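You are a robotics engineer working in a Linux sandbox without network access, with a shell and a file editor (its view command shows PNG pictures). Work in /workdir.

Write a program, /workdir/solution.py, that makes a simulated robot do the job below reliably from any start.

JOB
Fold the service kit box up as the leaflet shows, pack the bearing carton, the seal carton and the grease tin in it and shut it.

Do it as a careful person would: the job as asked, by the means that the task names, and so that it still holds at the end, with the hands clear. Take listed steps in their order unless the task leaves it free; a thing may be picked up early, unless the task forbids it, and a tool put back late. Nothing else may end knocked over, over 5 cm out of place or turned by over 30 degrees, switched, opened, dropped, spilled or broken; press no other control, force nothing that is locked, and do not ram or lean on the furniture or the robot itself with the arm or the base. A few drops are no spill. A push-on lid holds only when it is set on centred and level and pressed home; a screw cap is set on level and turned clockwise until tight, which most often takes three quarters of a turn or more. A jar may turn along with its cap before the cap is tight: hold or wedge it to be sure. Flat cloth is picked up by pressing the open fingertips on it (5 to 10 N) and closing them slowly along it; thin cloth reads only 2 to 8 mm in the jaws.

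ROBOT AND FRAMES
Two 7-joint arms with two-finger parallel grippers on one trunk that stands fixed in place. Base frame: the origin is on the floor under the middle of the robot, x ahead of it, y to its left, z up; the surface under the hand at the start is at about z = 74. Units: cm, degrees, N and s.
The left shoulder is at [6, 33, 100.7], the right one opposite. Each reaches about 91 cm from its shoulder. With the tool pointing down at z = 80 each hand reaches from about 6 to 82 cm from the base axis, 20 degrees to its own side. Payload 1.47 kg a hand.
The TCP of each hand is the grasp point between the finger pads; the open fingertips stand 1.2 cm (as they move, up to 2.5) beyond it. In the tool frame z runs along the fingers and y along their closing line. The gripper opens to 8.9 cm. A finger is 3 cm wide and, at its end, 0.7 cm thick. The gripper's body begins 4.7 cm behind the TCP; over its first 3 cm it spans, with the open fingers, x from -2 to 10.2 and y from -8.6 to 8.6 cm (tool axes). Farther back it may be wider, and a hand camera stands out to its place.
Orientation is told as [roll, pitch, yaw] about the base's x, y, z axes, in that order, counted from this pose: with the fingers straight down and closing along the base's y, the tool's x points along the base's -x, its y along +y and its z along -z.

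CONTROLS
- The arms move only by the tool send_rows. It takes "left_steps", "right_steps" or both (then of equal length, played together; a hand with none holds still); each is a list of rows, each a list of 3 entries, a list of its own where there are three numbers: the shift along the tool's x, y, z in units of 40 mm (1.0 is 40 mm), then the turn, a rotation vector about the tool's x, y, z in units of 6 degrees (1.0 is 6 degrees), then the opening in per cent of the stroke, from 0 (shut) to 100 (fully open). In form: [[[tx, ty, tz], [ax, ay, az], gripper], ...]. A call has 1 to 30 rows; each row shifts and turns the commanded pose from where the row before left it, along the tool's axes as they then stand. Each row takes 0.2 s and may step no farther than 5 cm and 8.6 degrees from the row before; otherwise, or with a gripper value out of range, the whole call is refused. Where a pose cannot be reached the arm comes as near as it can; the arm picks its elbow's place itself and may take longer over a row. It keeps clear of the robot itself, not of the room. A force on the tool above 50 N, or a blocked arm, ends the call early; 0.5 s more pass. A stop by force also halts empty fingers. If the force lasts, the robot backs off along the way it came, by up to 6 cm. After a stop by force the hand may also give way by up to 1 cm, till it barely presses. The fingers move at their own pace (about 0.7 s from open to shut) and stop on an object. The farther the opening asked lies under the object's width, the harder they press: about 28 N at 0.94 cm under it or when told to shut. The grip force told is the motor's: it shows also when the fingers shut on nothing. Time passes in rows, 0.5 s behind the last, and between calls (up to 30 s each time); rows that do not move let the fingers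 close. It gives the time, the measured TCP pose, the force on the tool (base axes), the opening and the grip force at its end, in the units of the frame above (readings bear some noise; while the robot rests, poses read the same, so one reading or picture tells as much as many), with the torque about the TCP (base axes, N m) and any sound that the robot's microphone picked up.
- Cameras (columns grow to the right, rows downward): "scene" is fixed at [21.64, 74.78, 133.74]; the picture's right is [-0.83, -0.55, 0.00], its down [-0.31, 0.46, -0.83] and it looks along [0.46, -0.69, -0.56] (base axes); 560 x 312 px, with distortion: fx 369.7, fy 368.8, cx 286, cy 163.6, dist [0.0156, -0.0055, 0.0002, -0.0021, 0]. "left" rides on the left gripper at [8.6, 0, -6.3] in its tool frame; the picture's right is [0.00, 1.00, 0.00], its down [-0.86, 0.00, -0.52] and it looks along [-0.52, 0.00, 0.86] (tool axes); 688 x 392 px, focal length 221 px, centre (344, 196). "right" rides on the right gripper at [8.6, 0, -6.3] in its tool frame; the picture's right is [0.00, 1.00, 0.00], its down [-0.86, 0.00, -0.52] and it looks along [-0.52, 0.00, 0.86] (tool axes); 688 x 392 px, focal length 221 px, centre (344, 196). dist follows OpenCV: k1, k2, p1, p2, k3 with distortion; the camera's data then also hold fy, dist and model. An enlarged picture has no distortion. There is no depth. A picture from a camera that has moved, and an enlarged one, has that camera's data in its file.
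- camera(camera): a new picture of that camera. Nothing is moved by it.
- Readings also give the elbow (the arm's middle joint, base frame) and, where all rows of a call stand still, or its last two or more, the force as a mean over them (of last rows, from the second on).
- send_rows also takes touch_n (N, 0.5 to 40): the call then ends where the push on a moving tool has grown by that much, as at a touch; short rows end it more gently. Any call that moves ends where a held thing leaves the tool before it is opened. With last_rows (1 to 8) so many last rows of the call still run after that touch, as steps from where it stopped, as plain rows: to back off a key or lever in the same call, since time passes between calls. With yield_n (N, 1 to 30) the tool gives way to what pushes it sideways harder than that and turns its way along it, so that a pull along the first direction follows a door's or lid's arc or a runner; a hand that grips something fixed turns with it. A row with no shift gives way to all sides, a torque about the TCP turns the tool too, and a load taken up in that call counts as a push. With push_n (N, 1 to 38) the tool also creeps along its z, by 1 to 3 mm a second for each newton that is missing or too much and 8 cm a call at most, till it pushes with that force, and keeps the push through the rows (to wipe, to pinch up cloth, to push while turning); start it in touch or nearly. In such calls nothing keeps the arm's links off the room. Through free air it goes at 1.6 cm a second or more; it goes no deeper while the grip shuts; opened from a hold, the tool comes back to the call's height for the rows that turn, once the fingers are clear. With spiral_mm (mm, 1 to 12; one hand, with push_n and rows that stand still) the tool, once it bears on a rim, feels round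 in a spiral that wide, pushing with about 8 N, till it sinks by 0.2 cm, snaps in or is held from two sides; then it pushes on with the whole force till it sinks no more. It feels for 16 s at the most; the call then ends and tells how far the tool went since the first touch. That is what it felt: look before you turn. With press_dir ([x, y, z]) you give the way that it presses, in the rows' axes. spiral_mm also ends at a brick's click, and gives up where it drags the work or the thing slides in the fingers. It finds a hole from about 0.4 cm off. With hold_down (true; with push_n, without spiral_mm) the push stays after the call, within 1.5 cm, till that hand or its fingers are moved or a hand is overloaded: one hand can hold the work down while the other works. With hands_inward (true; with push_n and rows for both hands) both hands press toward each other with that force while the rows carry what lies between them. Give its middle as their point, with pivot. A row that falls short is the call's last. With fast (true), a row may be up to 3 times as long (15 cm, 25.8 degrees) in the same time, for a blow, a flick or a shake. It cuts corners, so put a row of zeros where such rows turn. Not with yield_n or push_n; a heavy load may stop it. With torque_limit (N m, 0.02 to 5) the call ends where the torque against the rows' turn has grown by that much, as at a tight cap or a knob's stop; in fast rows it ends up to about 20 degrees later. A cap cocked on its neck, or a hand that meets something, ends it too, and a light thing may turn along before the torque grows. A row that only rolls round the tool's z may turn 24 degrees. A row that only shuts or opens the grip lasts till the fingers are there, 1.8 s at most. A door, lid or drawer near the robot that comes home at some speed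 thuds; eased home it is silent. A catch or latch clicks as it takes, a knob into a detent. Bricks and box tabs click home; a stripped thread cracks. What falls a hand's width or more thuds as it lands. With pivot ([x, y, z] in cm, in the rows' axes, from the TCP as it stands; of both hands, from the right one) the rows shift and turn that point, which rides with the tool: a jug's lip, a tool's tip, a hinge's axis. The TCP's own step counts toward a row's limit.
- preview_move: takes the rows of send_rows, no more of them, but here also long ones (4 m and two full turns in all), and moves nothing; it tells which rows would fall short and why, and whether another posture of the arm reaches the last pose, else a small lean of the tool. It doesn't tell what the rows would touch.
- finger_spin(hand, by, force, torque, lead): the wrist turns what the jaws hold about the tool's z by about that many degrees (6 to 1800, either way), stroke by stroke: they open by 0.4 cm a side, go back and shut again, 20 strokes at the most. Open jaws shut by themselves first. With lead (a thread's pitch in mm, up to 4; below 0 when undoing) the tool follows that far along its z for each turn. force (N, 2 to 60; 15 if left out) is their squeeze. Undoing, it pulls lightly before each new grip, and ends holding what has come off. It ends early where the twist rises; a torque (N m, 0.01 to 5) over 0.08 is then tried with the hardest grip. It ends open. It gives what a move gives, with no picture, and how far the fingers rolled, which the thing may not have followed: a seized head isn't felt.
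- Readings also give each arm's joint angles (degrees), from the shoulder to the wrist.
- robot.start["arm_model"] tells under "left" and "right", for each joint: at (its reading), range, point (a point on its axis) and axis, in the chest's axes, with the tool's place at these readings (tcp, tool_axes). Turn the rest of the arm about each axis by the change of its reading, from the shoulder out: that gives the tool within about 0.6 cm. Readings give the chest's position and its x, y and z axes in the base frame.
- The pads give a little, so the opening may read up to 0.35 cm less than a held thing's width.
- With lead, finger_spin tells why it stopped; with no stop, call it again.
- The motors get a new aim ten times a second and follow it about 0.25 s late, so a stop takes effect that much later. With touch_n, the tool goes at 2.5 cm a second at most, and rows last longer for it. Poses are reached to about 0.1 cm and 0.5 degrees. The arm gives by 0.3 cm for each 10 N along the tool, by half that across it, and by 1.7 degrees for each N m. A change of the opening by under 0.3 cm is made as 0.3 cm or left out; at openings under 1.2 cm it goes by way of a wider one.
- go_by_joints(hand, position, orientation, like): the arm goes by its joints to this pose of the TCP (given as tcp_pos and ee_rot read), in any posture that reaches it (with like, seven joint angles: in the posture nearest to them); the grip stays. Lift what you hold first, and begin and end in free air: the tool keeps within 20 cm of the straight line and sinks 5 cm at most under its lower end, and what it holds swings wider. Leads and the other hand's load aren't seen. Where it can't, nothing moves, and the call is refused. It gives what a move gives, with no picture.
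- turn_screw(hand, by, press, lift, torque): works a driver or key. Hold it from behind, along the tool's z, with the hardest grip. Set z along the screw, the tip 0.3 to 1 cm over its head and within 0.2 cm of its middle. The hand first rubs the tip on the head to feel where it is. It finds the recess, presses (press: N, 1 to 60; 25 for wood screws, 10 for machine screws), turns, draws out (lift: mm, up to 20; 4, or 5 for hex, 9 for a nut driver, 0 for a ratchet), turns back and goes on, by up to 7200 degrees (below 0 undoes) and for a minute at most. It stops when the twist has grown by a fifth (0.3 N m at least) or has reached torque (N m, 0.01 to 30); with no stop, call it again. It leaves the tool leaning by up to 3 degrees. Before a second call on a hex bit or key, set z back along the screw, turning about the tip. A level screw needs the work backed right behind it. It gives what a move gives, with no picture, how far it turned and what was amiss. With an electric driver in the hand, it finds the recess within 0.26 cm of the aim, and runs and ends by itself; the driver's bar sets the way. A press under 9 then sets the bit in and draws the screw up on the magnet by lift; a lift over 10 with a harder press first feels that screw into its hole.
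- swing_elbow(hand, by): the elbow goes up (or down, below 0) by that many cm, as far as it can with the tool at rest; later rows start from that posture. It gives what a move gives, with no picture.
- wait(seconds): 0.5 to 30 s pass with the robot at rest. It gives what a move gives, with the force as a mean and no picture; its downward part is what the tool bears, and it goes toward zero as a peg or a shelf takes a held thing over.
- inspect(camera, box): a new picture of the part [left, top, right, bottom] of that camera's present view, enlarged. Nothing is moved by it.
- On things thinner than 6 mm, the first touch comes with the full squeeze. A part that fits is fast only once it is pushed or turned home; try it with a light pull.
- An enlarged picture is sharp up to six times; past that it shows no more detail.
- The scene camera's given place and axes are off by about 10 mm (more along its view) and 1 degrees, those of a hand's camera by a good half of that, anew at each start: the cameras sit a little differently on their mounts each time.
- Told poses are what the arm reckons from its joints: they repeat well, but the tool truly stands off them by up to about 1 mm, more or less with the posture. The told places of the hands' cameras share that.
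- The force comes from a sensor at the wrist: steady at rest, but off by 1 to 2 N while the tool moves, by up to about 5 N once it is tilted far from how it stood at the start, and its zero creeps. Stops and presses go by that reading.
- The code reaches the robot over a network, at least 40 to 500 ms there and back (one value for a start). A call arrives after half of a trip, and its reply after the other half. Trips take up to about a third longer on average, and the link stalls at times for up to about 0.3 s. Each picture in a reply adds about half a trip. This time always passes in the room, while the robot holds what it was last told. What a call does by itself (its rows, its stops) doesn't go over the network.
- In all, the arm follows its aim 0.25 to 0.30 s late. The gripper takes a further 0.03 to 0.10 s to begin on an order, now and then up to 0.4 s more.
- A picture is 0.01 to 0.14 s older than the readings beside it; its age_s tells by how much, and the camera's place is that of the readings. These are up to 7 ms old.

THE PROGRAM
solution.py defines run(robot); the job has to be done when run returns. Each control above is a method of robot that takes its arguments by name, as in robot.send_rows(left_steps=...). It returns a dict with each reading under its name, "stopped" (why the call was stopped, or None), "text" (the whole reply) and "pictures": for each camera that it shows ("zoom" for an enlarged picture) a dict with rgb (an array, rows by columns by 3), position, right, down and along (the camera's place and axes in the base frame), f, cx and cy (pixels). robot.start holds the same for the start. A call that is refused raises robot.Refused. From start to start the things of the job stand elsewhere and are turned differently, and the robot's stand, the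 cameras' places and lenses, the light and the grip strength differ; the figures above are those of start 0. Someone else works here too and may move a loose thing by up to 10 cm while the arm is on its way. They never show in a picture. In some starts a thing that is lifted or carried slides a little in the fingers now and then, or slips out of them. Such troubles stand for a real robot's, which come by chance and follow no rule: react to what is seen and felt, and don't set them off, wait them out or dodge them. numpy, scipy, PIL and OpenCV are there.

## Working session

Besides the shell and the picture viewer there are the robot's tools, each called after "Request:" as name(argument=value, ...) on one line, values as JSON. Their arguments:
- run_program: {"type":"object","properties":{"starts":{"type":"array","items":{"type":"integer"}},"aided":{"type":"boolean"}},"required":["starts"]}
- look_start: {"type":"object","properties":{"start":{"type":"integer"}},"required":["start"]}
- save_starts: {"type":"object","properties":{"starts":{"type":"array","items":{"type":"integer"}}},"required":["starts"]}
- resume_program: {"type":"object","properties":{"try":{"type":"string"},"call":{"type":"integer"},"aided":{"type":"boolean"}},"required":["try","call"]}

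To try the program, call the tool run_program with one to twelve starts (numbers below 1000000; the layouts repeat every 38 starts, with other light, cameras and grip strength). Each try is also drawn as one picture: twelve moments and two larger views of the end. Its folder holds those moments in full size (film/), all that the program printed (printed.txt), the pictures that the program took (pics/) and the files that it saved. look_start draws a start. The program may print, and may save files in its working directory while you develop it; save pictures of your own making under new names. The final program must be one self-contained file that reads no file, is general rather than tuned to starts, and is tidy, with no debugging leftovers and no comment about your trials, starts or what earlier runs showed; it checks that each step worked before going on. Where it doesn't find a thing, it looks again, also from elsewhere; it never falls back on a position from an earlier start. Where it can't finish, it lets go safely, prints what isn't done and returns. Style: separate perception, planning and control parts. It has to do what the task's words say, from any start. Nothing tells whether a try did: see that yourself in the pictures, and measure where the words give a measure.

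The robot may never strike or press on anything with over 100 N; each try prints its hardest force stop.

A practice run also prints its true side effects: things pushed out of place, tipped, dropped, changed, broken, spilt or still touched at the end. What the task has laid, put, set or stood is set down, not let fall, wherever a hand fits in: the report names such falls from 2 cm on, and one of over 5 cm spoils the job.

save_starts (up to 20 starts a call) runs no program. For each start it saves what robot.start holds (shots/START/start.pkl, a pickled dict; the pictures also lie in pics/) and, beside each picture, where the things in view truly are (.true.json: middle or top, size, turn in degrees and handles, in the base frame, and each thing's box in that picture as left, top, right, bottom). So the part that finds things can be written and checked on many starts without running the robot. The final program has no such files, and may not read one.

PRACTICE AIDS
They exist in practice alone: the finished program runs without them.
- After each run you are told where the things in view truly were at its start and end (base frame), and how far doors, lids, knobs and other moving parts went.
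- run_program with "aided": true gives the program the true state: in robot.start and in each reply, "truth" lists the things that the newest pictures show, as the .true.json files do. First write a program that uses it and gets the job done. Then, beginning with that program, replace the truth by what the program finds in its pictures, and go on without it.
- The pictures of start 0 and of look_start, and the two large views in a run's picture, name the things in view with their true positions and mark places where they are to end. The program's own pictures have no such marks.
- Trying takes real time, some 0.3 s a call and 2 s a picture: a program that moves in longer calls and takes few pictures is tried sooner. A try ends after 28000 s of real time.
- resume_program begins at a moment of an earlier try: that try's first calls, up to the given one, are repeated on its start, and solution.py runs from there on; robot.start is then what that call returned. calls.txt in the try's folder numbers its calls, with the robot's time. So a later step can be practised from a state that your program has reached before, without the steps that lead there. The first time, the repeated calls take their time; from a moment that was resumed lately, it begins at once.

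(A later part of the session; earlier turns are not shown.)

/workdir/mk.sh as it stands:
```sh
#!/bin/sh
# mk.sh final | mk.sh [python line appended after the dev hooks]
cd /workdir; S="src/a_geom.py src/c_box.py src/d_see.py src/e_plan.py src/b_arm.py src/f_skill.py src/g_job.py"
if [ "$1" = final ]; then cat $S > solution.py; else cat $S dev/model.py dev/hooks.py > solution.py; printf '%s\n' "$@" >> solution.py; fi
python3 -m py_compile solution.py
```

```bash
cd /workdir && cat src/d_see.py
```

```text
# ======================================================================
# Perception
# ======================================================================

def sample(image, pixels):
    """Read an image at pixel places; outside it reads zero."""
    pixels = np.clip(pixels - 0.5, -9, 9999).astype(np.float32)
    grid = pixels if pixels.ndim == 3 else pixels[None]
    return cv2.remap(image.astype(np.float32), grid[..., 0], grid[..., 1], cv2.INTER_LINEAR).reshape(pixels.shape[:-1])


class Picture:
    """A hand camera's picture with its colour classes. The mount is that camera's correction."""

    def __init__(self, data, mount):
        self.mount = mount
        self.told = np.array(data["position"], float), np.column_stack([data[k] for k in ("right", "down", "along")])
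        self.focal, self.centre = data["f"], vec(data["cx"], data["cy"])
        self.rgb = np.asarray(data["rgb"], np.float32)
        r, g, b = cv2.split(cv2.GaussianBlur(self.rgb, (0, 0), 0.6))
        self.table = (b > 1.2 * r + 3) & (b > 1.08 * g)
        self.card = (r > 30) & (b < 0.72 * r) & (b > 0.33 * g) & (g > 0.6 * r) & (g < 0.95 * r)
        self.blueness = b - 0.5 * r

    def camera(self):
        position, axes = self.told
        return position + axes @ self.mount[:3], axes @ spun(np.radians(self.mount[3:]))

    def project(self, points):
        position, axes = self.camera()
        local = (points - position) @ axes
        return self.centre + self.focal * local[..., :2] / np.maximum(local[..., 2:], 0.05)

    def on_plane(self, pixels, z):
        position, axes = self.camera()
        rays = (pixels - self.centre) / self.focal @ axes[:, :2].T + axes[:, 2]
        return position + rays * (z - position[2]) / np.minimum(rays[..., 2:], -1e-3)

    def ignore_floor(self, edge):
        """The floor before the table's edge has much the colour of card."""
        self.card &= self.on_plane(np.indices(self.card.shape[::-1]).T + 0.5, TABLE)[..., 0] > edge - 0.5

    def blobs(self, kind):
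        """The pixels of each patch of this kind's colour: under more or less glare, with its label, with its dark sides."""
        white = self.rgb.min(2)
        shades = [kind.colour(*cv2.split(self.rgb - glare * white[..., None])) for glare in (0, 0.4, 0.7)]
        patches = [(shade, np.uint8(shade), 5) for shade in shades]
        if not kind.round:
            label = cv2.dilate(np.uint8(white > np.maximum(0.72 * self.rgb.max(2), 50)), np.ones((3, 3))) > self.table
            patches += [(shades[1], cv2.morphologyEx(np.uint8(shades[0] | more), cv2.MORPH_OPEN, np.ones((size, size))), 1)
                        for more, size in ((label, 3), (~(self.table | self.card), 4))]
        for coloured, mask, gap in patches:
            count, labels = cv2.connectedComponents(cv2.dilate(mask, np.ones((gap, gap))))
            for label in np.nonzero(np.bincount(labels[coloured & (mask > 0)], minlength=count) > 25)[0]:
                yield np.argwhere((labels == label) & (mask > 0))[:, ::-1] + 0.5

    def draw(self, solids):
        """The mask of some convex solids, each given by its corners."""
        mask = np.zeros(self.card.shape, np.uint8)
        for corners in solids:
            hull = cv2.convexHull(np.rint(8 * np.clip(self.project(corners) - 0.5, -3e4, 3e4)).astype(np.int32))
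            cv2.fillConvexPoly(mask, hull, 1, shift=3)
        return mask


class Outline:
    """The box's outline as a picture should show it, matched with the edges between card and table."""

    def __init__(self, box, picture, reach):
        self.picture = picture
        names, points, pixels, normals = self.expected(box)
        steps = np.arange(-reach - 4, reach + 4.1, 0.5)
        line = pixels[:, None] + normals[:, None] * steps[:, None]
        blue, table, card = (sample(image, line) for image in (picture.blueness, picture.table, picture.card))
        inside, outside, middle = blue[:, 4:-12], blue[:, 12:-4], slice(8, -8)
        fitting = (table[:, 13:-3] > 0.9) & (card[:, :-16] + card[:, 4:-12] > 0.9) & (inside < 0.4 * outside)
        rise = (blue[:, 9:-7] - blue[:, 7:-9]) * fitting / (1 + (steps[middle] / reach) ** 2)
        best, rows = rise.argmax(1), np.arange(len(rise))
        around = (rows[:, None], best[:, None] + np.arange(4, 13))
        level = (blue[around] - blue[around][:, :1]) / np.maximum(blue[around][:, -1:] - blue[around][:, :1], 1)
        offset = steps[middle][best] + 1.9 - 0.5 * np.clip(level, 0, 1).sum(1)
        found = rise[rows, best] > 3
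        centre = len(steps) // 2
        wrong = ~found & ((table[:, centre - 6] > 0.9) | (card[:, centre + 6] > 0.9))
        self.found, self.wrong = int(found.sum()), int(wrong.sum())
        self.names, self.points, self.normals = names[found], points[found], normals[found]
        self.edges = (pixels * normals).sum(1)[found] + offset[found]

    def expected(self, box):
        """Points on the box's outline: their panels, flat places, pixels and outward directions."""
        picture, frames, corners = self.picture, box.frames(), box.corners()
        eye, axes = picture.camera()
        parts = []
        for name, (flat, normals) in RIMS.items():
            matrix, shift = frames[name]
            view = (eye - shift) @ matrix - flat - UP * CARD / 2
            flat = flat + UP * CARD * ((view[:, 2] > 0) != ((view * normals).sum(1) > 0))[:, None]
            world = flat @ matrix.T + shift
            pixels = picture.project(world)
            across = (picture.project(world + 0.05 * np.cross(UP, normals) @ matrix.T) - pixels)[:, ::-1] * (1, -1)
            across /= np.linalg.norm(across, axis=1, keepdims=True) + 1e-9
            inner = picture.project(world + (corners[name].mean(0) - world) * 0.05)
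            across *= np.sign(((pixels - inner) * across).sum(1, keepdims=True))
            ahead = ((world - eye) @ axes[:, 2] > 3) & (np.abs(pixels - picture.centre) < picture.centre - 6).all(1)
            parts.append((np.full(len(flat), name)[ahead], flat[ahead], pixels[ahead], across[ahead]))
        names, points, pixels, normals = map(np.concatenate, zip(*parts))
        names, points, pixels, normals = (np.concatenate([a, b]) for a, b in zip(
            (names, points, pixels, normals), (["base"], [vec(0, 0, 0)], [vec(-99, -99)], [vec(1, 0)])))
        mask = picture.draw(corners.values())
        free = sample(mask, pixels + 2 * normals) + sample(mask, pixels + 5 * normals) < 0.5
        return names[free], points[free], pixels[free], normals[free]

    def misses(self, frames):
        """How many pixels each matched point lies off its edge."""
        world = np.zeros_like(self.points)
        for name in set(self.names):
            own = self.names == name
            world[own] = self.points[own] @ frames[name][0].T + frames[name][1]
        return (self.picture.project(world) * self.normals).sum(1) - self.edges


def fit_box(box, pictures, doubts, mounts=(), reaches=(12, 8, 5, 3, 2)):
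    """Fit the box's place, the creases named in doubts (degrees) and the given camera mounts.

    Gives the box, the number of outline points that agree with it and the number that do not."""
    names = list(doubts)
    prior = np.concatenate([box.place, [box.angles[name] for name in names], np.zeros(6 * len(mounts))])
    spread = np.concatenate([(2, 2, 5), list(doubts.values()), np.full(6 * len(mounts), 0.6)])
    values = np.concatenate([prior[:3 + len(names)], *mounts])

    def apply(values):
        for mount, part in zip(mounts, values[3 + len(names):].reshape(-1, 6)):
            mount[:] = part
        return box.at(values[:3]).folded(dict(zip(names, values[3:])))

    def misses(values):
        frames = apply(values).frames()
        return np.concatenate([outline.misses(frames) for outline in outlines])

    for reach in reaches:
        outlines = [Outline(apply(values), picture, reach) for picture in pictures]
        error = misses(values)
        slopes = np.array([(misses(values + 1e-3 * one) - error) / 1e-3 for one in np.eye(len(values))]).T
        change = np.zeros(len(values))
        for width in np.geomspace(reach, 0.25 * reach, 6):
            weighted = slopes.T / (1 + ((error + slopes @ change) / width) ** 2) ** 2
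            change = np.linalg.solve(weighted @ slopes + np.diag(spread ** -2.0),
                                     (prior - values) / spread ** 2 - weighted @ error)
        values = values + change
    close = int((np.abs(misses(values)) < 1.2).sum())
    return apply(values), close, sum(outline.found + outline.wrong for outline in outlines) - close


class Ground:
    """A map of the table's plane: what the pictures show at each cell."""

    CELL = 0.5
    CORNER = vec(0, -70)
    SHAPE = 200, 280

    def __init__(self, pictures):
        cells = np.dstack([self.CORNER + self.CELL * np.indices(self.SHAPE).transpose(1, 2, 0), np.full(self.SHAPE, TABLE)])
        self.table, self.card = (sum(sample(getattr(picture, kind), picture.project(cells)) for picture in pictures)
                                 for kind in ("table", "card"))
        self.seen = cv2.morphologyEx(np.uint8(self.table > 0.5), cv2.MORPH_OPEN, np.ones((3, 3)))
        votes = self.table[:, 30:-30].mean(1)
        self.first_row = np.argmax((votes > 0.3) & (votes > 0.55 * np.roll(votes, -7)))
        self.edge = self.CORNER[0] + self.CELL * self.first_row

    def places(self, box, yaws):
        """Rough places at which the box's flat shape best matches the card on the map."""
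        evidence = (self.card - self.table) / np.maximum(self.card + self.table, 1)
        evidence = cv2.copyMakeBorder(evidence.astype(np.float32), *[70] * 4, cv2.BORDER_CONSTANT)
        matches = []
        for yaw in yaws:
            shape = np.zeros((141, 141), np.uint8)
            for corners in box.at((0, 0, yaw)).corners().values():
                cv2.fillConvexPoly(shape, cv2.convexHull(np.rint(corners[:, 1::-1] / self.CELL + 70).astype(np.int32)), 1)
            scores = cv2.matchTemplate(evidence, 2.0 * np.float32(shape) - cv2.dilate(shape, np.ones((9, 9))), cv2.TM_CCORR)
            _, score, _, cell = cv2.minMaxLoc(scores)
            matches.append((score, *(self.CORNER + self.CELL * vec(*cell[::-1])), yaw))
        return max(matches)[1:]

    def clear(self, box, things):
        """The cells known to be table top: seen as such, or under the blank or a thing."""
        covered = np.zeros_like(self.seen)
        for corners in [*box.corners().values(), *(thing.corners() for thing in things)]:
            cv2.fillConvexPoly(covered, cv2.convexHull(self.cells(corners)[:, ::-1].astype(np.int32)), 1)
        known = cv2.morphologyEx(self.seen | cv2.dilate(covered, np.ones((5, 5))), cv2.MORPH_CLOSE, np.ones((7, 7)))
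        known[:self.first_row] = 0
        return known > 0

    @classmethod
    def cells(cls, points):
        return np.clip(np.rint((points[..., :2] - cls.CORNER) / cls.CELL), 0, np.array(cls.SHAPE) - 1).astype(int)


Kind = namedtuple("Kind", "name width height round colour")
KINDS = (
    Kind("bearing carton", 5.0, 1.7, False, lambda r, g, b: (r > 1.75 * g) & (r > 1.6 * b) & (g < 1.5 * b + 8) & (r > 30)),
    Kind("seal carton", 4.4, 1.6, False, lambda r, g, b: (g > 1.25 * r + 2) & (g > 1.05 * b) & (g > 18)),
    Kind("grease tin", 4.5, 1.7, True, lambda r, g, b: (b < 0.45 * g) & (g - b > 0.7 * (r - b)) & (r > 80)),
)


class Thing:
    """One of the things to be packed, lying flat with the middle of its underside at foot."""

    def __init__(self, kind, foot, yaw):
        self.kind, self.foot, self.yaw = kind, np.array(foot, float), yaw

    def corners(self, top_only=False):
        kind = self.kind
        angles = self.yaw + (np.arange(0, 360, 10) if kind.round else np.arange(45, 360, 90))
        outline = np.c_[cos(angles), sin(angles)] * kind.width / (2 if kind.round else np.sqrt(2))
        return self.foot + prism(outline, kind.height - 0.1 if top_only else 0, kind.height)


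def find_thing(kind, pictures):
    """The thing of this kind that the pictures show most clearly, or None."""
    angles = np.arange(0, 360, 10)
    ways = np.array([cos(angles), sin(angles)])
    best, best_doubt = None, np.inf
    for picture in pictures:
        for pixels in picture.blobs(kind):
            extent = (pixels @ ways).max(0) + 0.4
            guess = picture.on_plane((pixels.min(0) + pixels.max(0)) / 2, TABLE + kind.height)
            scale = np.linalg.norm(guess - picture.camera()[0]) / picture.focal
            if not (5 < guess[0] < 100 and abs(guess[1]) < 70 and 2.5 < scale * np.ptp(pixels, axis=0).max() < 14):
                continue

            def misses(values, top_only):
                shown = picture.project(Thing(kind, values[:3], values[3]).corners(top_only))
                return np.append((shown @ ways).max(0) - extent, (values[2] - TABLE) / 0.15)

            guesses = [(0, True)] if kind.round else product((0, 30, 60), (True, False))
            fit = min((least_squares(misses, [*guess[:2], TABLE, yaw], args=(top_only,), max_nfev=25)
                       for yaw, top_only in guesses), key=lambda f: f.cost)
            miss = np.sqrt(np.mean(fit.fun ** 2))
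            if miss < 0.8 + 0.06 / scale and (miss + 1) * scale < best_doubt:
                best, best_doubt = Thing(kind, fit.x[:3], fit.x[3]), (miss + 1) * scale
    return best


def scan_crease(box, name, pictures, low, high):
    """The angle of one crease at which the box covers most card and least table."""
    evidence = [np.float32(picture.card) - picture.table for picture in pictures]

    def score(angle):
        solids = box.folded({name: angle}).corners().values()
        return sum(shown[picture.draw(solids) > 0].sum() for picture, shown in zip(pictures, evidence))

    return max(np.arange(low, high + 1, 4.0), key=score)


def scan_ear(box, name, pictures):
    """The angle at which an ear best explains card over the table, a shaded face and a dark cut edge."""
    flat = RIMS[name][0]
    rim = flat[(np.abs(flat[:, 0]) > 11.8) & (np.abs(flat[:, 1]) > EAR_V + 0.8)] + UP * CARD / 2
    angles, scores = np.arange(-64, 101, 4.0), 0
    frames = [box.folded({name: angle}).frames()[name] for angle in angles]
    solids = [prism(PANELS[name].outline, 0, CARD) @ matrix.T + shift for matrix, shift in frames]
    edges = np.array([rim @ matrix.T + shift for matrix, shift in frames])
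    for picture in pictures:
        red, _, blue = cv2.split(picture.rgb)
        free = picture.draw(corners for other, corners in box.corners().items() if other != name) == 0
        shade = np.clip(0.75 - red / np.median(red[picture.card]), -0.45, 0.35) * (red > 1.25 * blue + 3)
        evidence = free * (np.float32(picture.card) - picture.table) + shade
        pixel = np.linalg.norm(solids[-1].mean(0) - picture.camera()[0]) / picture.focal
        disc = cv2.getStructuringElement(cv2.MORPH_ELLIPSE, (11, 11))
        dark = 1 - red / (cv2.morphologyEx(red, cv2.MORPH_CLOSE, disc) + 10)
        dark *= cv2.dilate(np.uint8(picture.card), np.ones((5, 5))) * ~picture.table * (cv2.blur(red, (9, 9)) > 30)
        scores += 5 * np.sqrt(sample(cv2.GaussianBlur(dark, (0, 0), 1.2), picture.project(edges))).mean(1)
        scores += pixel ** 2 * np.array([evidence[picture.draw([solid]) > 0].sum() for solid in solids])
    return angles[np.argmax(scores)]


class Eyes:
    """What the two hand cameras have shown of the box, the things and the table."""

    def __init__(self, robot):
        self.robot = robot
        self.mounts = {hand: np.zeros(6) for hand in HANDS}
        self.pictures = [Picture(robot.start["pictures"][hand], self.mounts[hand]) for hand in HANDS]
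        self.box, self.things = None, {}
        self.clear, self.edge = None, 0.0
        self.fixed = set()

    def take(self, hands=HANDS):
        self.pictures = [Picture(self.robot.camera(camera=hand)["pictures"][hand], self.mounts[hand]) for hand in hands]
        for picture in self.pictures:
            picture.ignore_floor(self.edge)
        return self.pictures

    def find_blank(self, pictures):
        """Find the flat blank, and learn from it how the cameras sit. Tells whether all pictures agree."""
        edge = Ground(pictures).edge
        for picture in pictures:
            picture.ignore_floor(edge)
        ground, fits = Ground(pictures), []
        for lid_side in (1, -1):
            box = Box((0, 0, 0), lid_side)
            for mount in self.mounts.values():
                mount[:] = 0
            box, good, bad = fit_box(box.at(ground.places(box, range(-90, 90, 5))), pictures, {},
                                     list(self.mounts.values()), (14, 12, 8, 5, 3, 2, 2))
            fits.append((good - bad, good, bad, box, [mount.copy() for mount in self.mounts.values()]))
        _, good, bad, self.box, mounts = max(fits, key=lambda fit: fit[0])
        for mount, value in zip(self.mounts.values(), mounts):
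            mount[:] = value
        return good > 100 and bad < 0.2 * good

    def map_table(self, pictures):
        self.find_things(pictures)
        ground = Ground(pictures)
        self.clear, self.edge = ground.clear(self.box, self.things.values()), ground.edge

    def find_things(self, pictures):
        found = {kind.name: find_thing(kind, pictures) for kind in KINDS}
        found = {name: thing for name, thing in found.items() if thing}
        self.things.update(found)
        return found

    def follow_box(self, scans=(), shapes=({},)):
        """Bring the box up to date with the newest pictures; tells whether they bear it out.

        Scans are (crease, lowest, highest angle); shapes are sets of crease angles to choose from."""
        pictures, known = self.pictures, self.box
        doubts = {name: 4.0 for name, angle in known.angles.items() if angle and "ear" not in name and name not in self.fixed}
        doubts.update({name: 12.0 for name in [*shapes[0], *(scan[0] for scan in scans)]})

        def fitted(box):
            for _ in range(2 if scans else 1):
                for name, low, high in scans:
                    box = box.folded({name: scan_crease(box, name, pictures, low, high)})
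                box, good, bad = fit_box(box, pictures, doubts, reaches=(16, 10, 6, 3, 2))
            return box, good, bad

        for search in (False, True):
            start = known.at(Ground(pictures).places(known, known.place[2] + np.arange(-40, 41, 4))) if search else known
            box, good, bad = max((fitted(start.folded(shape)) for shape in shapes), key=lambda fit: fit[1] - 2 * fit[2])
            self.agreement = good, bad
            if good > 30 and bad < 0.35 * good:
                self.box = box
                return True
        return False

    def expect(self, angles, fixed=False):
        """Take creases to stand at these angles; fixed ones are no longer fitted."""
        self.box = self.box.folded(angles)
        self.fixed |= set(angles) if fixed else set()

    def measure_ear(self, name):
        self.box = self.box.folded({name: scan_ear(self.box, name, self.pictures)})
```

```bash
cd /workdir && cat src/a_geom.py src/c_box.py; cat dev/hooks.py dev/drop.py
```

```text
import re
from collections import namedtuple
from itertools import product

import cv2
import numpy as np
from scipy.optimize import least_squares
from scipy.spatial.transform import Rotation

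# ======================================================================
# Geometry helpers
# ======================================================================

HANDS = ("left", "right")
UP = np.array([0.0, 0.0, 1.0])
TOOL_DOWN = np.diag([-1.0, 1.0, -1.0])
STROKE = 8.88
TIP_THICKNESS = 0.6
TIP_HALF_WIDTH = 1.5


class Trouble(Exception):
    """A step could not be done."""


def vec(*values):
    return np.array(values, float)


def unit(v):
    v = np.asarray(v, float)
    return v / np.linalg.norm(v)


def sin(degrees):
    return np.sin(np.radians(degrees))


def cos(degrees):
    return np.cos(np.radians(degrees))


def wrap(degrees, period=360.0):
    return (degrees + period / 2) % period - period / 2


def spun(rotation_vector):
    return cv2.Rodrigues(np.asarray(rotation_vector, float))[0]


def turn(axis, degrees):
    return spun(unit(axis) * np.radians(degrees))


def rotvec(matrix):
    return Rotation.from_matrix(matrix).as_rotvec()


def tool_axes(along, camera_side):
    """Tool axes with the fingers along one direction and the camera toward another."""
    z = unit(along)
    x = unit(np.asarray(camera_side, float) - z * (z @ camera_side))
    return np.column_stack([x, np.cross(z, x), z])


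def tip_length(opening):
    """How far the fingertips stand beyond the TCP at this opening."""
    spread = 3.546 - (STROKE - opening) / 2
    return np.sqrt(5.5 ** 2 - spread ** 2) - 3.004


def tips_at(point, axes, opening=0.0, across=0.0):
    """The pose that puts the fingertips at a point; across picks a place along the tips' width."""
    return point - axes @ (across, 0, tip_length(opening)), axes, opening


def raised(pose, height):
    return (pose[0] + UP * height,) + tuple(pose[1:])


def swung(pose, centre, axis, degrees):
    """A pose turned about a line."""
    rotation = turn(axis, degrees)
    return (centre + rotation @ (pose[0] - centre), rotation @ pose[1]) + tuple(pose[2:])


def between(start, end, step=3.0, angle=8.0, rows=1):
    """Evenly spaced poses on the straight way from one pose to another."""
    (p, a), (q, b) = start[:2], end[:2]
    spin = rotvec(a.T @ b)
    n = int(max(rows, np.ceil(np.linalg.norm(q - p) / step), np.ceil(np.degrees(np.linalg.norm(spin)) / angle)))
    return [(p + (q - p) * k / n, a @ spun(spin * k / n)) + tuple(end[2:])
            for k in range(1, n + 1)]


class Kinematics:
    """One arm's joint model, used to choose plain elbow-up postures."""

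    def __init__(self, model, chest, chest_axes):
        axes = np.array(chest_axes, float).T
        self.at = np.array(model["at"], float)
        self.range = np.array(model["range"], float)
        self.axis = [axes @ unit(a) for a in model["axis"]]
        self.point = [chest + axes @ p for p in model["point"]]
        self.tcp = chest + axes @ model["tcp"]
        self.tool = Rotation.from_matrix(axes @ np.array(model["tool_axes"], float).T).as_matrix()

    def reach(self, position, axes):
        """The line from the shoulder to the wrist for a pose of the tool."""
        return position + axes[:, 2] * ((self.point[5] - self.tcp) @ self.tool[:, 2]) - self.point[1]

    def chain(self, joints):
        """The tool's pose, and a point on each joint's axis with that axis."""
        rotation, shift, hinges = np.eye(3), np.zeros(3), []
        for axis, point, change in zip(self.axis, self.point, joints - self.at):
            hinges.append((rotation @ point + shift, rotation @ axis))
            step = turn(axis, change)
            shift = shift + rotation @ (point - step @ point)
            rotation = rotation @ step
        return rotation @ self.tcp + shift, rotation @ self.tool, hinges

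    def forward(self, joints):
        return self.chain(joints)[:2]

    def give(self, joints, force, torque):
        """Shift (cm) and turn (rad) of the tool under a force (N) and a torque (N m)."""
        tcp, axes, hinges = self.chain(joints)
        jacobian = np.array([np.concatenate([np.cross(a, tcp - p) / 100, a]) for p, a in hinges]).T
        motion = jacobian @ jacobian.T @ np.concatenate([force, torque]) / 950
        along = axes[:, 2] * (axes[:, 2] @ force)
        return 100 * motion[:3] + 0.027 * along + 0.019 * (force - along), motion[3:] + 0.028 * torque

    def posture(self, position, axes):
        """Joint angles that reach the pose with the elbow up and the wrist bent, or None."""
        reach = self.reach(position, axes)
        heading = np.degrees(np.arctan2(reach[1], reach[0]))
        camera = np.degrees(np.arctan2(axes[1, 0], axes[0, 0]))
        mirror = np.sign(self.axis[0][2])
        seed = vec(mirror * heading, 15, 0, 125, 0, 40, mirror * np.clip(wrap(heading - camera), -165, 165))

        def error(joints):
            p, r = self.forward(joints)
            return np.concatenate([p - position, 20 * rotvec(r.T @ axes), 0.001 * (joints - seed)[[2, 4]],
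                                   [0.003 * max(20 - joints[5], 0)]])

        fit = least_squares(error, seed, bounds=(self.range[:, 0] + 3, self.range[:, 1] - 3), max_nfev=60)
        return fit.x if np.abs(fit.fun[:6]).max() < 0.2 else None


# ======================================================================
# The box as a set of hinged panels
# ======================================================================
# In the box's frame u runs away from the robot, v from the front wall to the lid and z up
# from the table. Panels are drawn where they lie in the flat blank.

TABLE = 74.0
CARD = 0.3
SIDE_U, FRONT_V, EAR_V, WALL, LID_V, WING_U, FLAP_V = 9.15, 8.15, 7.82, 3.81, 11.96, 8.7, 27.26
WALL_TOP, WING_DEPTH, FLAP_DEPTH = 0.67, 3.0, 2.93
SIDES = {1: "far", -1: "near"}
ENDS = {-1: "front", 1: "back"}

Panel = namedtuple("Panel", "parent hinge outward outline")


def blank_panels():
    def across(parent, start, end, *half_widths):
        half = list(zip(half_widths, (start, end)))
        return Panel(parent, vec(0, start, CARD / 2), vec(0, np.sign(end - start), 0),
                     np.array(half + [(-u, v) for u, v in half[::-1]]))

    panels = {
        "base": across(None, -FRONT_V, FRONT_V, SIDE_U, SIDE_U),
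        "front wall": across("base", -FRONT_V, -FRONT_V - WALL, 9.25, 9.25),
        "wall top": across("front wall", -FRONT_V - WALL, -FRONT_V - WALL - WALL_TOP, 8.85, 8.85),
        "inner wall": across("wall top", -FRONT_V - WALL - WALL_TOP, -16.3, 8.8, 8.62),
        "back wall": across("base", FRONT_V, LID_V, 9.25, 9.25),
        "lid": across("back wall", LID_V, FLAP_V, WING_U, WING_U),
        "flap": across("lid", FLAP_V, FLAP_V + FLAP_DEPTH, 8.16, 7.1),
    }
    for k, side in SIDES.items():
        def mirrored(*outline):
            return np.array(outline) * (k, 1)

        rim = 12.92
        panels[f"{side} side"] = Panel("base", vec(k * SIDE_U, 0, CARD / 2), vec(k, 0, 0),
                                       mirrored((SIDE_U, -EAR_V), (rim, -EAR_V), (rim, EAR_V), (SIDE_U, EAR_V)))
        for e, end in ((-1, -12.75), (1, 12.34)):
            panels[f"{side} {ENDS[e]} ear"] = Panel(
                f"{side} side", vec(0, e * EAR_V, CARD / 2), vec(0, e, 0),
                mirrored((9.4, e * EAR_V), (12.74, e * EAR_V), (12.74, end - 2 * e), (11.75, end), (9.4, end)))
        panels[f"{side} wing"] = Panel(
            "lid", vec(k * WING_U, 0, CARD / 2), vec(k, 0, 0),
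            mirrored((WING_U, 12.6), (9.75, 13.1), (10.6, 13.85), (11.3, 14.85), (11.7, 16.1), (11.7, 25.4), (WING_U, 26.53)))
        panels[f"{side} tab"] = Panel("inner wall", vec(0, -16.3, CARD / 2), vec(0, -1, 0),
                                      mirrored((3.3, -16.3), (6.8, -16.3), (6.6, -16.6), (3.5, -16.6)))
    return panels


PANELS = blank_panels()


class Box:
    """Where the box lies (x, y, yaw), which side its lid is on and how far each crease is folded."""

    def __init__(self, place, lid_side, angles=None):
        self.place, self.lid_side = np.array(place, float), lid_side
        self.angles = {**dict.fromkeys(PANELS, 0.0), **(angles or {})}
        self.origin = vec(*self.place[:2], TABLE)
        self.axes = turn(UP, self.place[2]) * (1, lid_side, 1)

    def at(self, place):
        return Box(place, self.lid_side, self.angles)

    def folded(self, angles):
        return Box(self.place, self.lid_side, {**self.angles, **angles})

    def point(self, u, v, z=0.0):
        return self.origin + self.axes @ (u, v, z)

    def direction(self, u, v, z=0.0):
        return self.axes @ (u, v, z)

    def local(self, points):
        return (points - self.origin) @ self.axes

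    def frames(self):
        """For each panel, the matrix and the shift that take it from the flat blank into the room."""
        frames = {None: (self.axes, self.origin)}
        for name, panel in PANELS.items():
            matrix, shift = frames[panel.parent]
            fold = spun(vec(panel.outward[1], -panel.outward[0], 0) * np.radians(self.angles[name]))
            frames[name] = matrix @ fold, shift + matrix @ (panel.hinge - fold @ panel.hinge)
        return frames

    def corners(self):
        """The corners of each panel, of both its faces."""
        frames = self.frames()
        return {name: prism(panel.outline, 0, CARD) @ frames[name][0].T + frames[name][1]
                for name, panel in PANELS.items()}


def prism(outline, bottom, top):
    return np.vstack([np.c_[outline, np.full(len(outline), z)] for z in (bottom, top)])


def rim_points(panel, spacing=0.6):
    """Points along a panel's outline, with the outline's outward normal at each."""
    points, normals = [], []
    for start, end in zip(panel.outline, np.roll(panel.outline, -1, 0)):
        count = int(np.linalg.norm(end - start) / spacing)
        normal = unit((end - start)[::-1] * (1, -1))
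        normal *= np.sign(normal @ (start - panel.outline.mean(0)))
        points += [(*(start + (end - start) * (i + 1) / (count + 1)), 0) for i in range(count)]
        normals += [(*normal, 0)] * count
    return np.array(points), np.array(normals)


RIMS = {name: rim_points(panel) for name, panel in PANELS.items()}


# ---------------------------------------------------------------- dev only
import time as _time, pickle as _pickle, copy as _copy, zlib as _zlib
_T = {}
_print = print; _out = open('dev.txt', 'w')
def print(*a):
    t = ' '.join(map(str, a)); _out.write(t + '\n'); _out.flush()
    if not re.match(r' *(look@\d+  |==|ear |!!@\d+ heard: click|STOP@.*left the tool|(drag|heave|tip_over|lift|overbend|fold_ear|hook_front|roll_front|seat_front|shut_lid|press_lid_home)@|transfer@|survey)', t): _print(t[:150])
_AB = {'far side':'fS','near side':'nS','far front ear':'fFE','near front ear':'nFE','far back ear':'fBE','near back ear':'nBE','front wall':'FW','wall top':'WT','inner wall':'IW','back wall':'BW','lid':'LID','far wing':'fW','near wing':'nW','flap':'FL'}
_J = []
def _note(reply):
    for t in reply.get('truth') or []:
        _T[t['name'].replace('service kit box', '').strip()] = t
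def _tname(n, ls):
    far, near = ('right', 'left') if ls > 0 else ('left', 'right')
    return n.replace('far', far).replace('near', near).replace('wing', 'lid wing').replace('flap', 'lid flap')
def _tplace(ls):
    if '' not in _T: return None
    A = [(0, 0)]; B = [_T['']['centre'][:2]]
    for n, p in {'back wall': (0, 8.15), 'front wall': (0, -8.15), 'left side': (-9.15, 0), 'right side': (9.15, 0)}.items():
        if n in _T and np.linalg.norm(np.array(_T[n]['pivot'][:2]) - B[0]) - np.hypot(*p) < 0.15: A.append(p); B.append(_T[n]['pivot'][:2])
    A = np.array(A, float); B = np.array(B, float); A0 = A - A.mean(0); B0 = B - B.mean(0)
    a = np.degrees(np.arctan2((A0[:, 0] * B0[:, 1] - A0[:, 1] * B0[:, 0]).sum(), (A0 * B0).sum())) if len(A) > 2 else _T['']['yaw']
    c = B.mean(0) - turn(UP, a)[:2, :2] @ A.mean(0)
    return vec(c[0], c[1], wrap(a, 180))
def _true(n):
    t = _T.get(_tname(n, _J[0].box.lid_side)); return t['now'] if t else float('nan')
def _state(names=None):
    return ' '.join(f"{_AB[n]}={_true(n):.0f}" for n in (names or _AB) if names or abs(_true(n)) > 2) if _T else ''
class _Spy:
    def __init__(s, robot): s._r = robot; s.start = robot.start; s.Refused = robot.Refused; s.n = N0; s.m = 0; s.log = open('log.txt', 'w'); _note(robot.start)
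    def __getattr__(s, c):
        def call(**k):
            try: r = getattr(s._r, c)(**k)
            except s._r.Refused as e:
                print('   REFUSED', c, k.get('hand'), str(e)[:150]); raise
            s.n += 1; _note(r); s.m += c == 'camera'
            if c != 'camera':
                hs = [h for h in HANDS if h + '_steps' in k or k.get('hand') == h]
                s.log.write(f"{s.n} t={r.get('t')} {c} {[(h, len(k.get(h + '_steps', ()))) for h in hs]} {[(a, b) for a, b in k.items() if a in ('touch_n', 'push_n', 'seconds')]} {(r.get('stopped') or '')[:70]}\n"
                            + ''.join(f"      {h[0]} p={r.get(h + '_tcp_pos')} r={r.get(h + '_ee_rot')} F={r.get(h + '_contact_force')} w={r.get(h + '_width')} j={np.round(r.get(h + '_joint angles', ())).astype(int).tolist()}\n" for h in HANDS)
                            + (f"      {_tplace(_J[0].box.lid_side).round(2)} {_state()}\n" if _T and _J and _J[0].box else '')); s.log.flush()
            if r.get('stopped') and 'touch_n' not in k: print(f'   STOP@{s.n}', r['stopped'][:110])
            for l in r['text'].split('\n'):
                if re.search('short by|heard:', l): print(f'   !!@{s.n}', l[:130])
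            return r
        return call
def _wrap(cls, name, after):
    plain = getattr(cls, name)
    def f(self, *a, **k):
        out = plain(self, *a, **k); after(self, out, *a, **k); return out
    setattr(cls, name, f)
def _dump():
    j = _J[0]; b = j.box
    return dict(place=b.place, ls=b.lid_side, angles=b.angles, mounts=j.eyes.mounts, things={n: (t.foot, t.yaw) for n, t in j.eyes.things.items()}, clear=_zlib.compress(np.packbits(j.eyes.clear).tobytes()), edge=j.eyes.edge, fixed=j.eyes.fixed,
                arms={a.hand: (a.aim, a.opening, a.way_out, a.duty) for a in j.arms}, job={k: v for k, v in vars(j).items() if isinstance(v, (int, float, bool, np.floating))})
def _looked(eyes, ok, scans=(), shapes=({},)):
    b = eyes.box; tp = _tplace(b.lid_side); big = []
    for n, ab in _AB.items():
        t = _true(n); e = b.angles[n]
        if n in [s[0] for s in scans] + list(shapes[0]) or (abs(e - t) > 4 and 'ear' not in n): big.append(f"{ab}={e:.0f}" + (f"/{t:.0f}" if _T else ''))
    err = b.place - tp if tp is not None else b.place
    if not ok or big or np.abs(err[:2]).max() > 0.15 and _T:
        print(f"  look@{eyes.robot.n}", '' if ok else 'BAD', eyes.agreement, err.round(2), *big)
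    _pickle.dump((b.place, b.lid_side, b.angles, eyes.mounts, {n: (t.foot, t.yaw) for n, t in eyes.things.items()}, tp, {n: _true(n) for n in _AB}, scans, len(eyes.pictures), eyes.robot.m, _dump()), open(f'look{eyes.robot.n:04d}.pkl', 'wb'))
_wrap(Eyes, 'follow_box', _looked)
_wrap(Eyes, 'measure_ear', lambda e, o, n: print(f"  ear {_AB[n]}={e.box.angles[n]:.0f}/{_true(n):.0f}"))
def _surveyed(j, o):
    tp = _tplace(j.box.lid_side)
    print('survey', j.box.place.round(1), j.box.lid_side, None if tp is None else (j.box.place - tp).round(2), 'edge', j.eyes.edge, 'goal', j.bench.work_place(j.box.lid_side), *[m.round(2) for m in j.eyes.mounts.values()],
          *[(n[0], (t.foot[:2] - (_T[n]['centre'][:2] if n in _T else 0)).round(1)) for n, t in j.eyes.things.items()])
    _pickle.dump((j.eyes.clear, j.eyes.edge), open('table.pkl', 'wb'))
_wrap(Hands, 'survey', _surveyed)
for _n in ('drag', 'heave', 'tip_over', 'lift', 'overbend', 'fold_ear', 'hook_front', 'roll_front', 'seat_front', 'transfer', 'shut_lid', 'press_lid_home'):
    def _said(j, out, *a, _n=_n, **k):
        args = [(_AB.get(x, x) if isinstance(x, str) else x.name[0] if isinstance(x, Kind) else round(float(x))) for x in a if isinstance(x, (str, int, float, Kind))]
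        print(f"{_n}@{j.eyes.robot.n}", *args, '' if out is None else out if isinstance(out, (bool, np.bool_)) else round(out, 2), '|', _state([x for x in a if isinstance(x, str)]) if _n != 'transfer' else '', j.box.place.round(1) if _n == 'drag' else '')
    _wrap(Hands, _n, _said)
_run = run
def run(robot):
    _init = Job.__init__; _steps = Job.steps
    def init(j, r):
        _init(j, r); _J[:] = [j]
        if RESUME:
            d = _pickle.loads(bytes.fromhex(RESUME)); ls = d['ls']
            j.eyes.box = Box(d['place'], ls, d['angles'])
            for h in HANDS: j.eyes.mounts[h][:] = d['mounts'][h]
            j.eyes.things = {k.name: Thing(k, *d['things'][k.name]) for k in KINDS if k.name in d['things']}
            j.eyes.clear = np.unpackbits(np.frombuffer(_zlib.decompress(d['clear']), np.uint8)).reshape(Ground.SHAPE) > 0; j.eyes.edge = d['edge']; j.eyes.fixed = d.get('fixed', set())
            j.bench = Bench(j.eyes.clear, j.eyes.edge); j.back, j.front = j.arms[::ls]
            for a in j.arms: a.aim, a.opening, a.way_out, a.duty = d['arms'][a.hand]
            vars(j).update(d['job'])
            SETUP(j)
    def steps(j):
        def timed(name, f):
            def g():
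                print(f'== {name} @{j.eyes.robot.n} t={j.rig.reading.get("t")}'); f()
            return name, g
        return [timed(*s) for s in _steps(j)[FIRST:LAST]]
    Job.__init__ = init; Job.steps = steps
    if RESUME:
        robot.start.update({k: v for k, v in MODEL.items() if k not in robot.start})
        if not all(h in robot.start.get('pictures', {}) for h in HANDS):
            robot.start['pictures'] = {h: dict(position=(0, 0, 0), right=(1, 0, 0), down=(0, 1, 0), along=(0, 0, 1), f=221, cx=344, cy=196, rgb=np.zeros((392, 688, 3))) for h in HANDS}
    _run(_Spy(robot)); print('end', _state(), 'cpu', round(_time.process_time()))
RESUME = None; N0 = 0; FIRST = 0; LAST = 99; SETUP = lambda j: None
def _drops(j, plan):
    kinds = {k.name[0]: k for k in KINDS}
    plain = Arm.follow
    for key, offset in plan:
        kind = kinds[key]
        def follow(arm, way, heed_grip=False, **o):
            if not heed_grip: return plain(arm, way, **o)
            way = [p for a, b in zip([arm.aim] + way, way) for p in between(a, b, 1.25, 8.4)]
            d = [outside(j.box.local(p[0] + p[1][:, 2] * tip_length(4.6)), ((-9.15, -7.8), (9.15, 8.15))) for p in way]
            i = next(i for i, x in enumerate(d) if x < offset)
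            print('drop', key, offset, round(d[i], 1), j.box.local(way[i][0]).round(1))
            return plain(arm, way[:i] + [p[:2] + (kind.width + 0.9,) for p in way[i:i + 2]] + [way[i + 1][:2]] * 2)
        Arm.follow = follow
        try: j.transfer(kind, lambda thing, others: j.box.point(*SLOTS[kind.name], CARD), j.box.place[2])
        except Trouble as t: print('T', t)
        Arm.follow = plain
        j.stand_back(); j.step_back(j.front, -6, 20); j.eyes.take()
        t = _T.get(kind.name); print('truth', j.eyes.robot.n, t and {k: v for k, v in t.items() if k != 'box'}, t and j.box.local(np.array(t['centre'])).round(1))
```

```bash
cd /workdir && ./mk.sh && cp solution.py dev/sol_067.py
```

```text
(no output)
```

Request:
run_program(starts=[17,21,22,25,27,31,32,34,35,37,15,4], aided=true)

```text
start 17: the program ran to its end; ended at 1263 s after 653 calls; force stops 0; side effects: none; picture: runs/067_start17/film.png
truly, at the start (base frame, cm): service kit box middle [53.8, -8.4, 74.1], turned 17.0 degrees; bearing carton middle [73.9, -28.3, 74.8], turned -45.0 degrees; service kit box inside top [53.7, -8.3, 74.3], turned 17.0 degrees; seal carton middle [46.4, -31.2, 74.8], turned -45.0 degrees; grease tin middle [48.9, 29.4, 74.9], turned 27.0 degrees; service kit box lid middle [48.2, 10.4, 74.1], turned to 0.0 degrees (shut 90.0, open 0.0); service kit box lid flap middle [45.5, 19.1, 74.1], turned to 0.0 degrees (shut 90.0, open 0.0); service kit box right lid wing middle [57.8, 13.5, 74.1], turned to 0.0 degrees (shut 90.0, open 0.0); service kit box back wall middle [50.9, 1.2, 74.1], turned to -0.0 degrees (shut 90.0, open 0.0); service kit box left lid wing middle [38.4, 7.7, 74.1], turned to 0.0 degrees (shut 90.0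, open 0.0); service kit box right back ear middle [61.5, 4.3, 74.1], turned to 0.0 degrees (shut 90.0, open 0.0); service kit box left back ear middle [40.3, -2.0, 74.1], turned to 0.0 degrees (shut 90.0, open 0.0); service kit box left front ear middle [46.1, -21.3, 74.1], turned to 0.0 degrees (shut 90.0, open 0.0); service kit box inner wall middle [57.9, -22.3, 74.1], turned to 0.0 degrees (shut 90.0, open 0.0); service kit box wall top middle [57.3, -20.2, 74.1], turned to 0.0 degrees (shut 90.0, open 0.0); service kit box front wall middle [56.6, -18.1, 74.1], turned to -0.0 degrees (shut 90.0, open 0.0)
truly, at the end (base frame, cm): service kit box inside top [54.1, -5.1, 74.3], turned -1.0 degrees; service kit box wall top middle [54.0, -13.1, 77.9], turned to 92.3 degrees (shut 90.0, open 0.0); service kit box front wall middle [54.0, -13.5, 76.1], turned to 89.2 degrees (shut 90.0, open 0.0); service kit box inner wall middle [54.0, -12.8, 76.1], turned to 86.6 degrees (shut 90.0, open 0.0); service kit box lid middle [54.1, -4.6, 77.6], turned to 94.7 degrees (shut 90.0, open 0.0); service kit box right side middle [63.2, -5.4, 76.1], turned to 89.4 degrees (shut 90.0, open 0.0); service kit box left side middle [44.9, -5.2, 76.1], turned to 89.7 degrees (shut 90.0, open 0.0); service kit box back wall middle [54.2, 2.9, 76.1], turned to 87.7 degrees (shut 90.0, open 0.0); leaflet middle [82.7, 2.8, 87.3], turned -93.0 degrees
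truly, parts that move: service kit box lid turns from 90 (shut) to 0 (open) degrees: 0 at the start, -1.1 to 94.7 on the way, 94.7 at the end; service kit box lid flap turns from 90 (shut) to 0 (open) degrees: 0 at the start, -0.1 to 98.5 on the way, 84.8 at the end; service kit box right lid wing turns from 90 (shut) to 0 (open) degrees: 0 at the start, -0.1 to 172 on the way, 99.7 at the end; service kit box back wall turns from 90 (shut) to 0 (open) degrees: -0 at the start, -1.8 to 90.7 on the way, 87.7 at the end; service kit box left lid wing turns from 90 (shut) to 0 (open) degrees: 0 at the start, -0.1 to 172 on the way, 101.1 at the end; service kit box right back ear turns from 90 (shut) to 0 (open) degrees: 0 at the start, -78.9 to 159.2 on the way, 89.3 at the end; service kit box left back ear turns from 90 (shut) to 0 (open) degrees: 0 at the start, -78.9 to 158.2 on the way, 89.3 at the end; service kit box left front ear turns from 90 (shut) to 0 (open) degrees: 0 at the start, -78.9 to 158.4 on the way, 89.5 at the end
The box is folded, packed and shut.
end fS=89 nS=90 fFE=90 nFE=90 fBE=89 nBE=89 FW=89 WT=92 IW=87 BW=88 LID=95 fW=100 nW=101 FL=85 cpu 54

start 21: the program ran to its end; ended at 1279 s after 651 calls; force stops 0; side effects: none; picture: runs/067_start21/film.png
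truly, at the start (base frame, cm): service kit box middle [61.0, -4.0, 74.1], turned 21.0 degrees; bearing carton middle [66.8, -28.3, 74.8], turned -10.0 degrees; service kit box inside top [61.0, -3.8, 74.3], turned 21.0 degrees; seal carton middle [48.4, -30.7, 74.8], turned 51.0 degrees; grease tin middle [71.2, 28.2, 74.9], turned -2.0 degrees; service kit box left lid wing middle [44.6, 11.1, 74.1], turned to 0.0 degrees (shut 90.0, open 0.0); service kit box left front ear middle [54.2, -17.4, 74.1], turned to 0.0 degrees (shut 90.0, open 0.0); service kit box left back ear middle [47.2, 1.5, 74.1], turned to 0.0 degrees (shut 90.0, open 0.0); service kit box lid middle [54.1, 14.4, 74.1], turned to 0.0 degrees (shut 90.0, open 0.0); service kit box back wall middle [57.5, 5.4, 74.1], turned to -0.0 degrees (shut 90.0, open 0.0); service kit box left side middle [50.7, -7.9, 74.1], turned to 0.0 degrees (shut 90.0, open 0.0); service kit box lid flap middle [51.0, 22.9, 74.1], turned to 0.0 degrees (shut 90.0, open 0.0); service kit box wall top middle [65.3, -15.5, 74.1], turned to 0.0 degrees (shut 90.0, open 0.0); service kit box inner wall middle [66.1, -17.6, 74.1], turned to 0.0 degrees (shut 90.0, open 0.0); service kit box front wall middle [64.6, -13.4, 74.1], turned to -0.0 degrees (shut 90.0, open 0.0); service kit box right lid wing middle [63.5, 18.2, 74.1], turned to 0.0 degrees (shut 90.0, open 0.0)
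truly, at the end (base frame, cm): service kit box inside top [57.1, -5.1, 74.3], turned 3.0 degrees; service kit box wall top middle [57.5, -13.1, 77.9], turned to 93.7 degrees (shut 90.0, open 0.0); service kit box front wall middle [57.5, -13.5, 76.1], turned to 89.3 degrees (shut 90.0, open 0.0); service kit box inner wall middle [57.5, -12.8, 76.0], turned to 86.0 degrees (shut 90.0, open 0.0); service kit box lid middle [57.1, -4.6, 77.6], turned to 94.8 degrees (shut 90.0, open 0.0); service kit box left side middle [47.9, -5.8, 76.1], turned to 89.4 degrees (shut 90.0, open 0.0); service kit box right side middle [66.2, -4.8, 76.1], turned to 89.4 degrees (shut 90.0, open 0.0); service kit box back wall middle [56.7, 3.0, 76.1], turned to 87.6 degrees (shut 90.0, open 0.0); leaflet middle [92.7, -1.7, 87.3], turned -81.0 degrees
truly, parts that move: service kit box left lid wing turns from 90 (shut) to 0 (open) degrees: 0 at the start, -0.1 to 172 on the way, 101.9 at the end; service kit box left front ear turns from 90 (shut) to 0 (open) degrees: 0 at the start, -78.9 to 158.3 on the way, 89.5 at the end; service kit box left back ear turns from 90 (shut) to 0 (open) degrees: 0 at the start, -78.9 to 156.1 on the way, 89.3 at the end; service kit box lid turns from 90 (shut) to 0 (open) degrees: 0 at the start, -1.1 to 94.8 on the way, 94.8 at the end; service kit box back wall turns from 90 (shut) to 0 (open) degrees: -0 at the start, -1.7 to 90.7 on the way, 87.6 at the end; service kit box left side turns from 90 (shut) to 0 (open) degrees: 0 at the start, 0 to 160.8 on the way, 89.4 at the end; service kit box lid flap turns from 90 (shut) to 0 (open) degrees: 0 at the start, -0.1 to 98.9 on the way, 83.7 at the end; service kit box wall top turns from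 90 (shut) to 0 (open) degrees: 0 at the start, 0 to 98.4 on the way, 93.7 at the end
  look@149 BAD (106, 39) [0.1  0.12 0.1 ] fS=18/43
The box is folded, packed and shut.
end fS=89 nS=89 fFE=90 nFE=90 fBE=89 nBE=89 FW=89 WT=94 IW=86 BW=88 LID=95 fW=100 nW=102 FL=84 cpu 52

start 22: the program ran to its end; ended at 307 s after 200 calls; force stops 0; side effects: kit box on the floor; kit box right back ear is still touched; picture: runs/067_start22/film.png
truly, at the start (base frame, cm): service kit box middle [50.2, -3.1, 74.1], turned 25.0 degrees; bearing carton middle [56.5, -21.8, 74.8], turned 39.0 degrees; service kit box inside top [50.1, -3.0, 74.3], turned 25.0 degrees; seal carton middle [47.1, -34.1, 74.8], turned 118.0 degrees; grease tin middle [58.0, 44.9, 74.9], turned -178.0 degrees; service kit box lid middle [41.8, 14.6, 74.1], turned to -0.0 degrees (shut 90.0, open 0.0); service kit box right lid wing middle [50.8, 19.2, 74.1], turned to 0.0 degrees (shut 90.0, open 0.0); service kit box back wall middle [45.9, 6.0, 74.1], turned to -0.0 degrees (shut 90.0, open 0.0); service kit box right back ear middle [55.9, 10.6, 74.1], turned to 0.0 degrees (shut 90.0, open 0.0); service kit box lid flap middle [37.9, 22.8, 74.1], turned to 0.0 degrees (shut 90.0, open 0.0); service kit box left lid wing middle [32.5, 10.5, 74.1], turned to 0.0 degrees (shut 90.0, open 0.0); service kit box left back ear middle [35.9, 1.2, 74.1], turned to 0.0 degrees (shut 90.0, open 0.0); service kit box right side middle [60.2, 1.6, 74.1], turned to 0.0 degrees (shut 90.0, open 0.0); service kit box left front ear middle [44.6, -17.1, 74.1], turned to 0.0 degrees (shut 90.0, open 0.0); service kit box left side middle [40.2, -7.9, 74.1], turned to 0.0 degrees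 (shut 90.0, open 0.0); service kit box front wall middle [54.5, -12.2, 74.1], turned to -0.0 degrees (shut 90.0, open 0.0)
truly, at the end (base frame, cm): service kit box middle [14.0, -19.9, 8.0], turned 150.0 degrees; bearing carton middle [58.0, -26.0, 74.8], turned 38.0 degrees; service kit box inside top [14.0, -19.7, 7.9], turned 150.0 degrees; seal carton middle [47.1, -34.1, 74.8], turned 118.0 degrees; grease tin middle [58.0, 44.9, 74.9], turned -178.0 degrees
truly, parts that move: service kit box lid turns from 90 (shut) to 0 (open) degrees: -0 at the start, -0 to -0 on the way, 0 at the end; service kit box right lid wing turns from 90 (shut) to 0 (open) degrees: 0 at the start, 0 to 0 on the way, 0 at the end; service kit box back wall turns from 90 (shut) to 0 (open) degrees: -0 at the start, -0 to -0 on the way, -0 at the end; service kit box right back ear turns from 90 (shut) to 0 (open) degrees: 0 at the start, 0 to 0.1 on the way, 0.1 at the end; service kit box lid flap turns from 90 (shut) to 0 (open) degrees: 0 at the start, 0 to 0.1 on the way, 0.1 at the end; service kit box left lid wing turns from 90 (shut) to 0 (open) degrees: 0 at the start, 0 to 0 on the way, 0 at the end; service kit box left back ear turns from 90 (shut) to 0 (open) degrees: 0 at the start, 0 to 0.1 on the way, 0.1 at the end; service kit box right side turns from 90 (shut) to 0 (open) degrees: 0 at the start, 0 to 0 on the way, 0 at the end
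ow 1: the arm would meet the robot's body; short by 0.5 cm and 0
   !!@83 left hand out of reach, approached as far as the arm can: row 1 (row 1: the arm would meet the robot's body; short by 3.0 cm and 0
  look@85 BAD (10, 115) [-25.04  -3.   -28.14]
   !!@86 left hand out of reach, approached as far as the arm can: row 1 (row 1: the arm would meet the robot's body; short by 2.5 cm and 0
  look@97 BAD (90, 77) [-0.01  0.07  0.05]
   !!@112 left hand out of reach, approached as far as the arm can: row 5 (row 5: the arm would meet the robot's body; short by 2.9 cm and 0
   !!@114 left hand out of reach, approached as far as the arm can: row 3 (row 3: the arm would meet the robot's body; short by 3.0 cm and 0
   !!@115 left hand out of reach, approached as far as the arm can: row 1 (row 1: the arm would meet the robot's body; short by 3.0 cm and 0
  look@117 BAD (38, 102) [-24.9   -2.99 -27.87]
   !!@118 left hand out of reach, approached as far as the arm can: row 1 (row 1: the arm would meet the robot's body; short by 2.8 cm and 0
  look@129 BAD (103, 67) [-0.01  0.07 -0.1 ]
   !!@144 left hand out of reach, approached as far as the arm can: row 5 (row 5: the arm would meet the robot's body; short by 0.6 cm and 0
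   !!@146 left hand out of reach, approached as far as the arm can: row 1 (row 1: the arm would meet the robot's body; short by 0.5 cm and 0
   !!@147 left hand out of reach, approached as far as the arm can: row 1 (row 1: the arm would meet the robot's body; short by 3.0 cm and 0
  look@149 BAD (18, 131) [-24.61  -2.97 -27.1 ]
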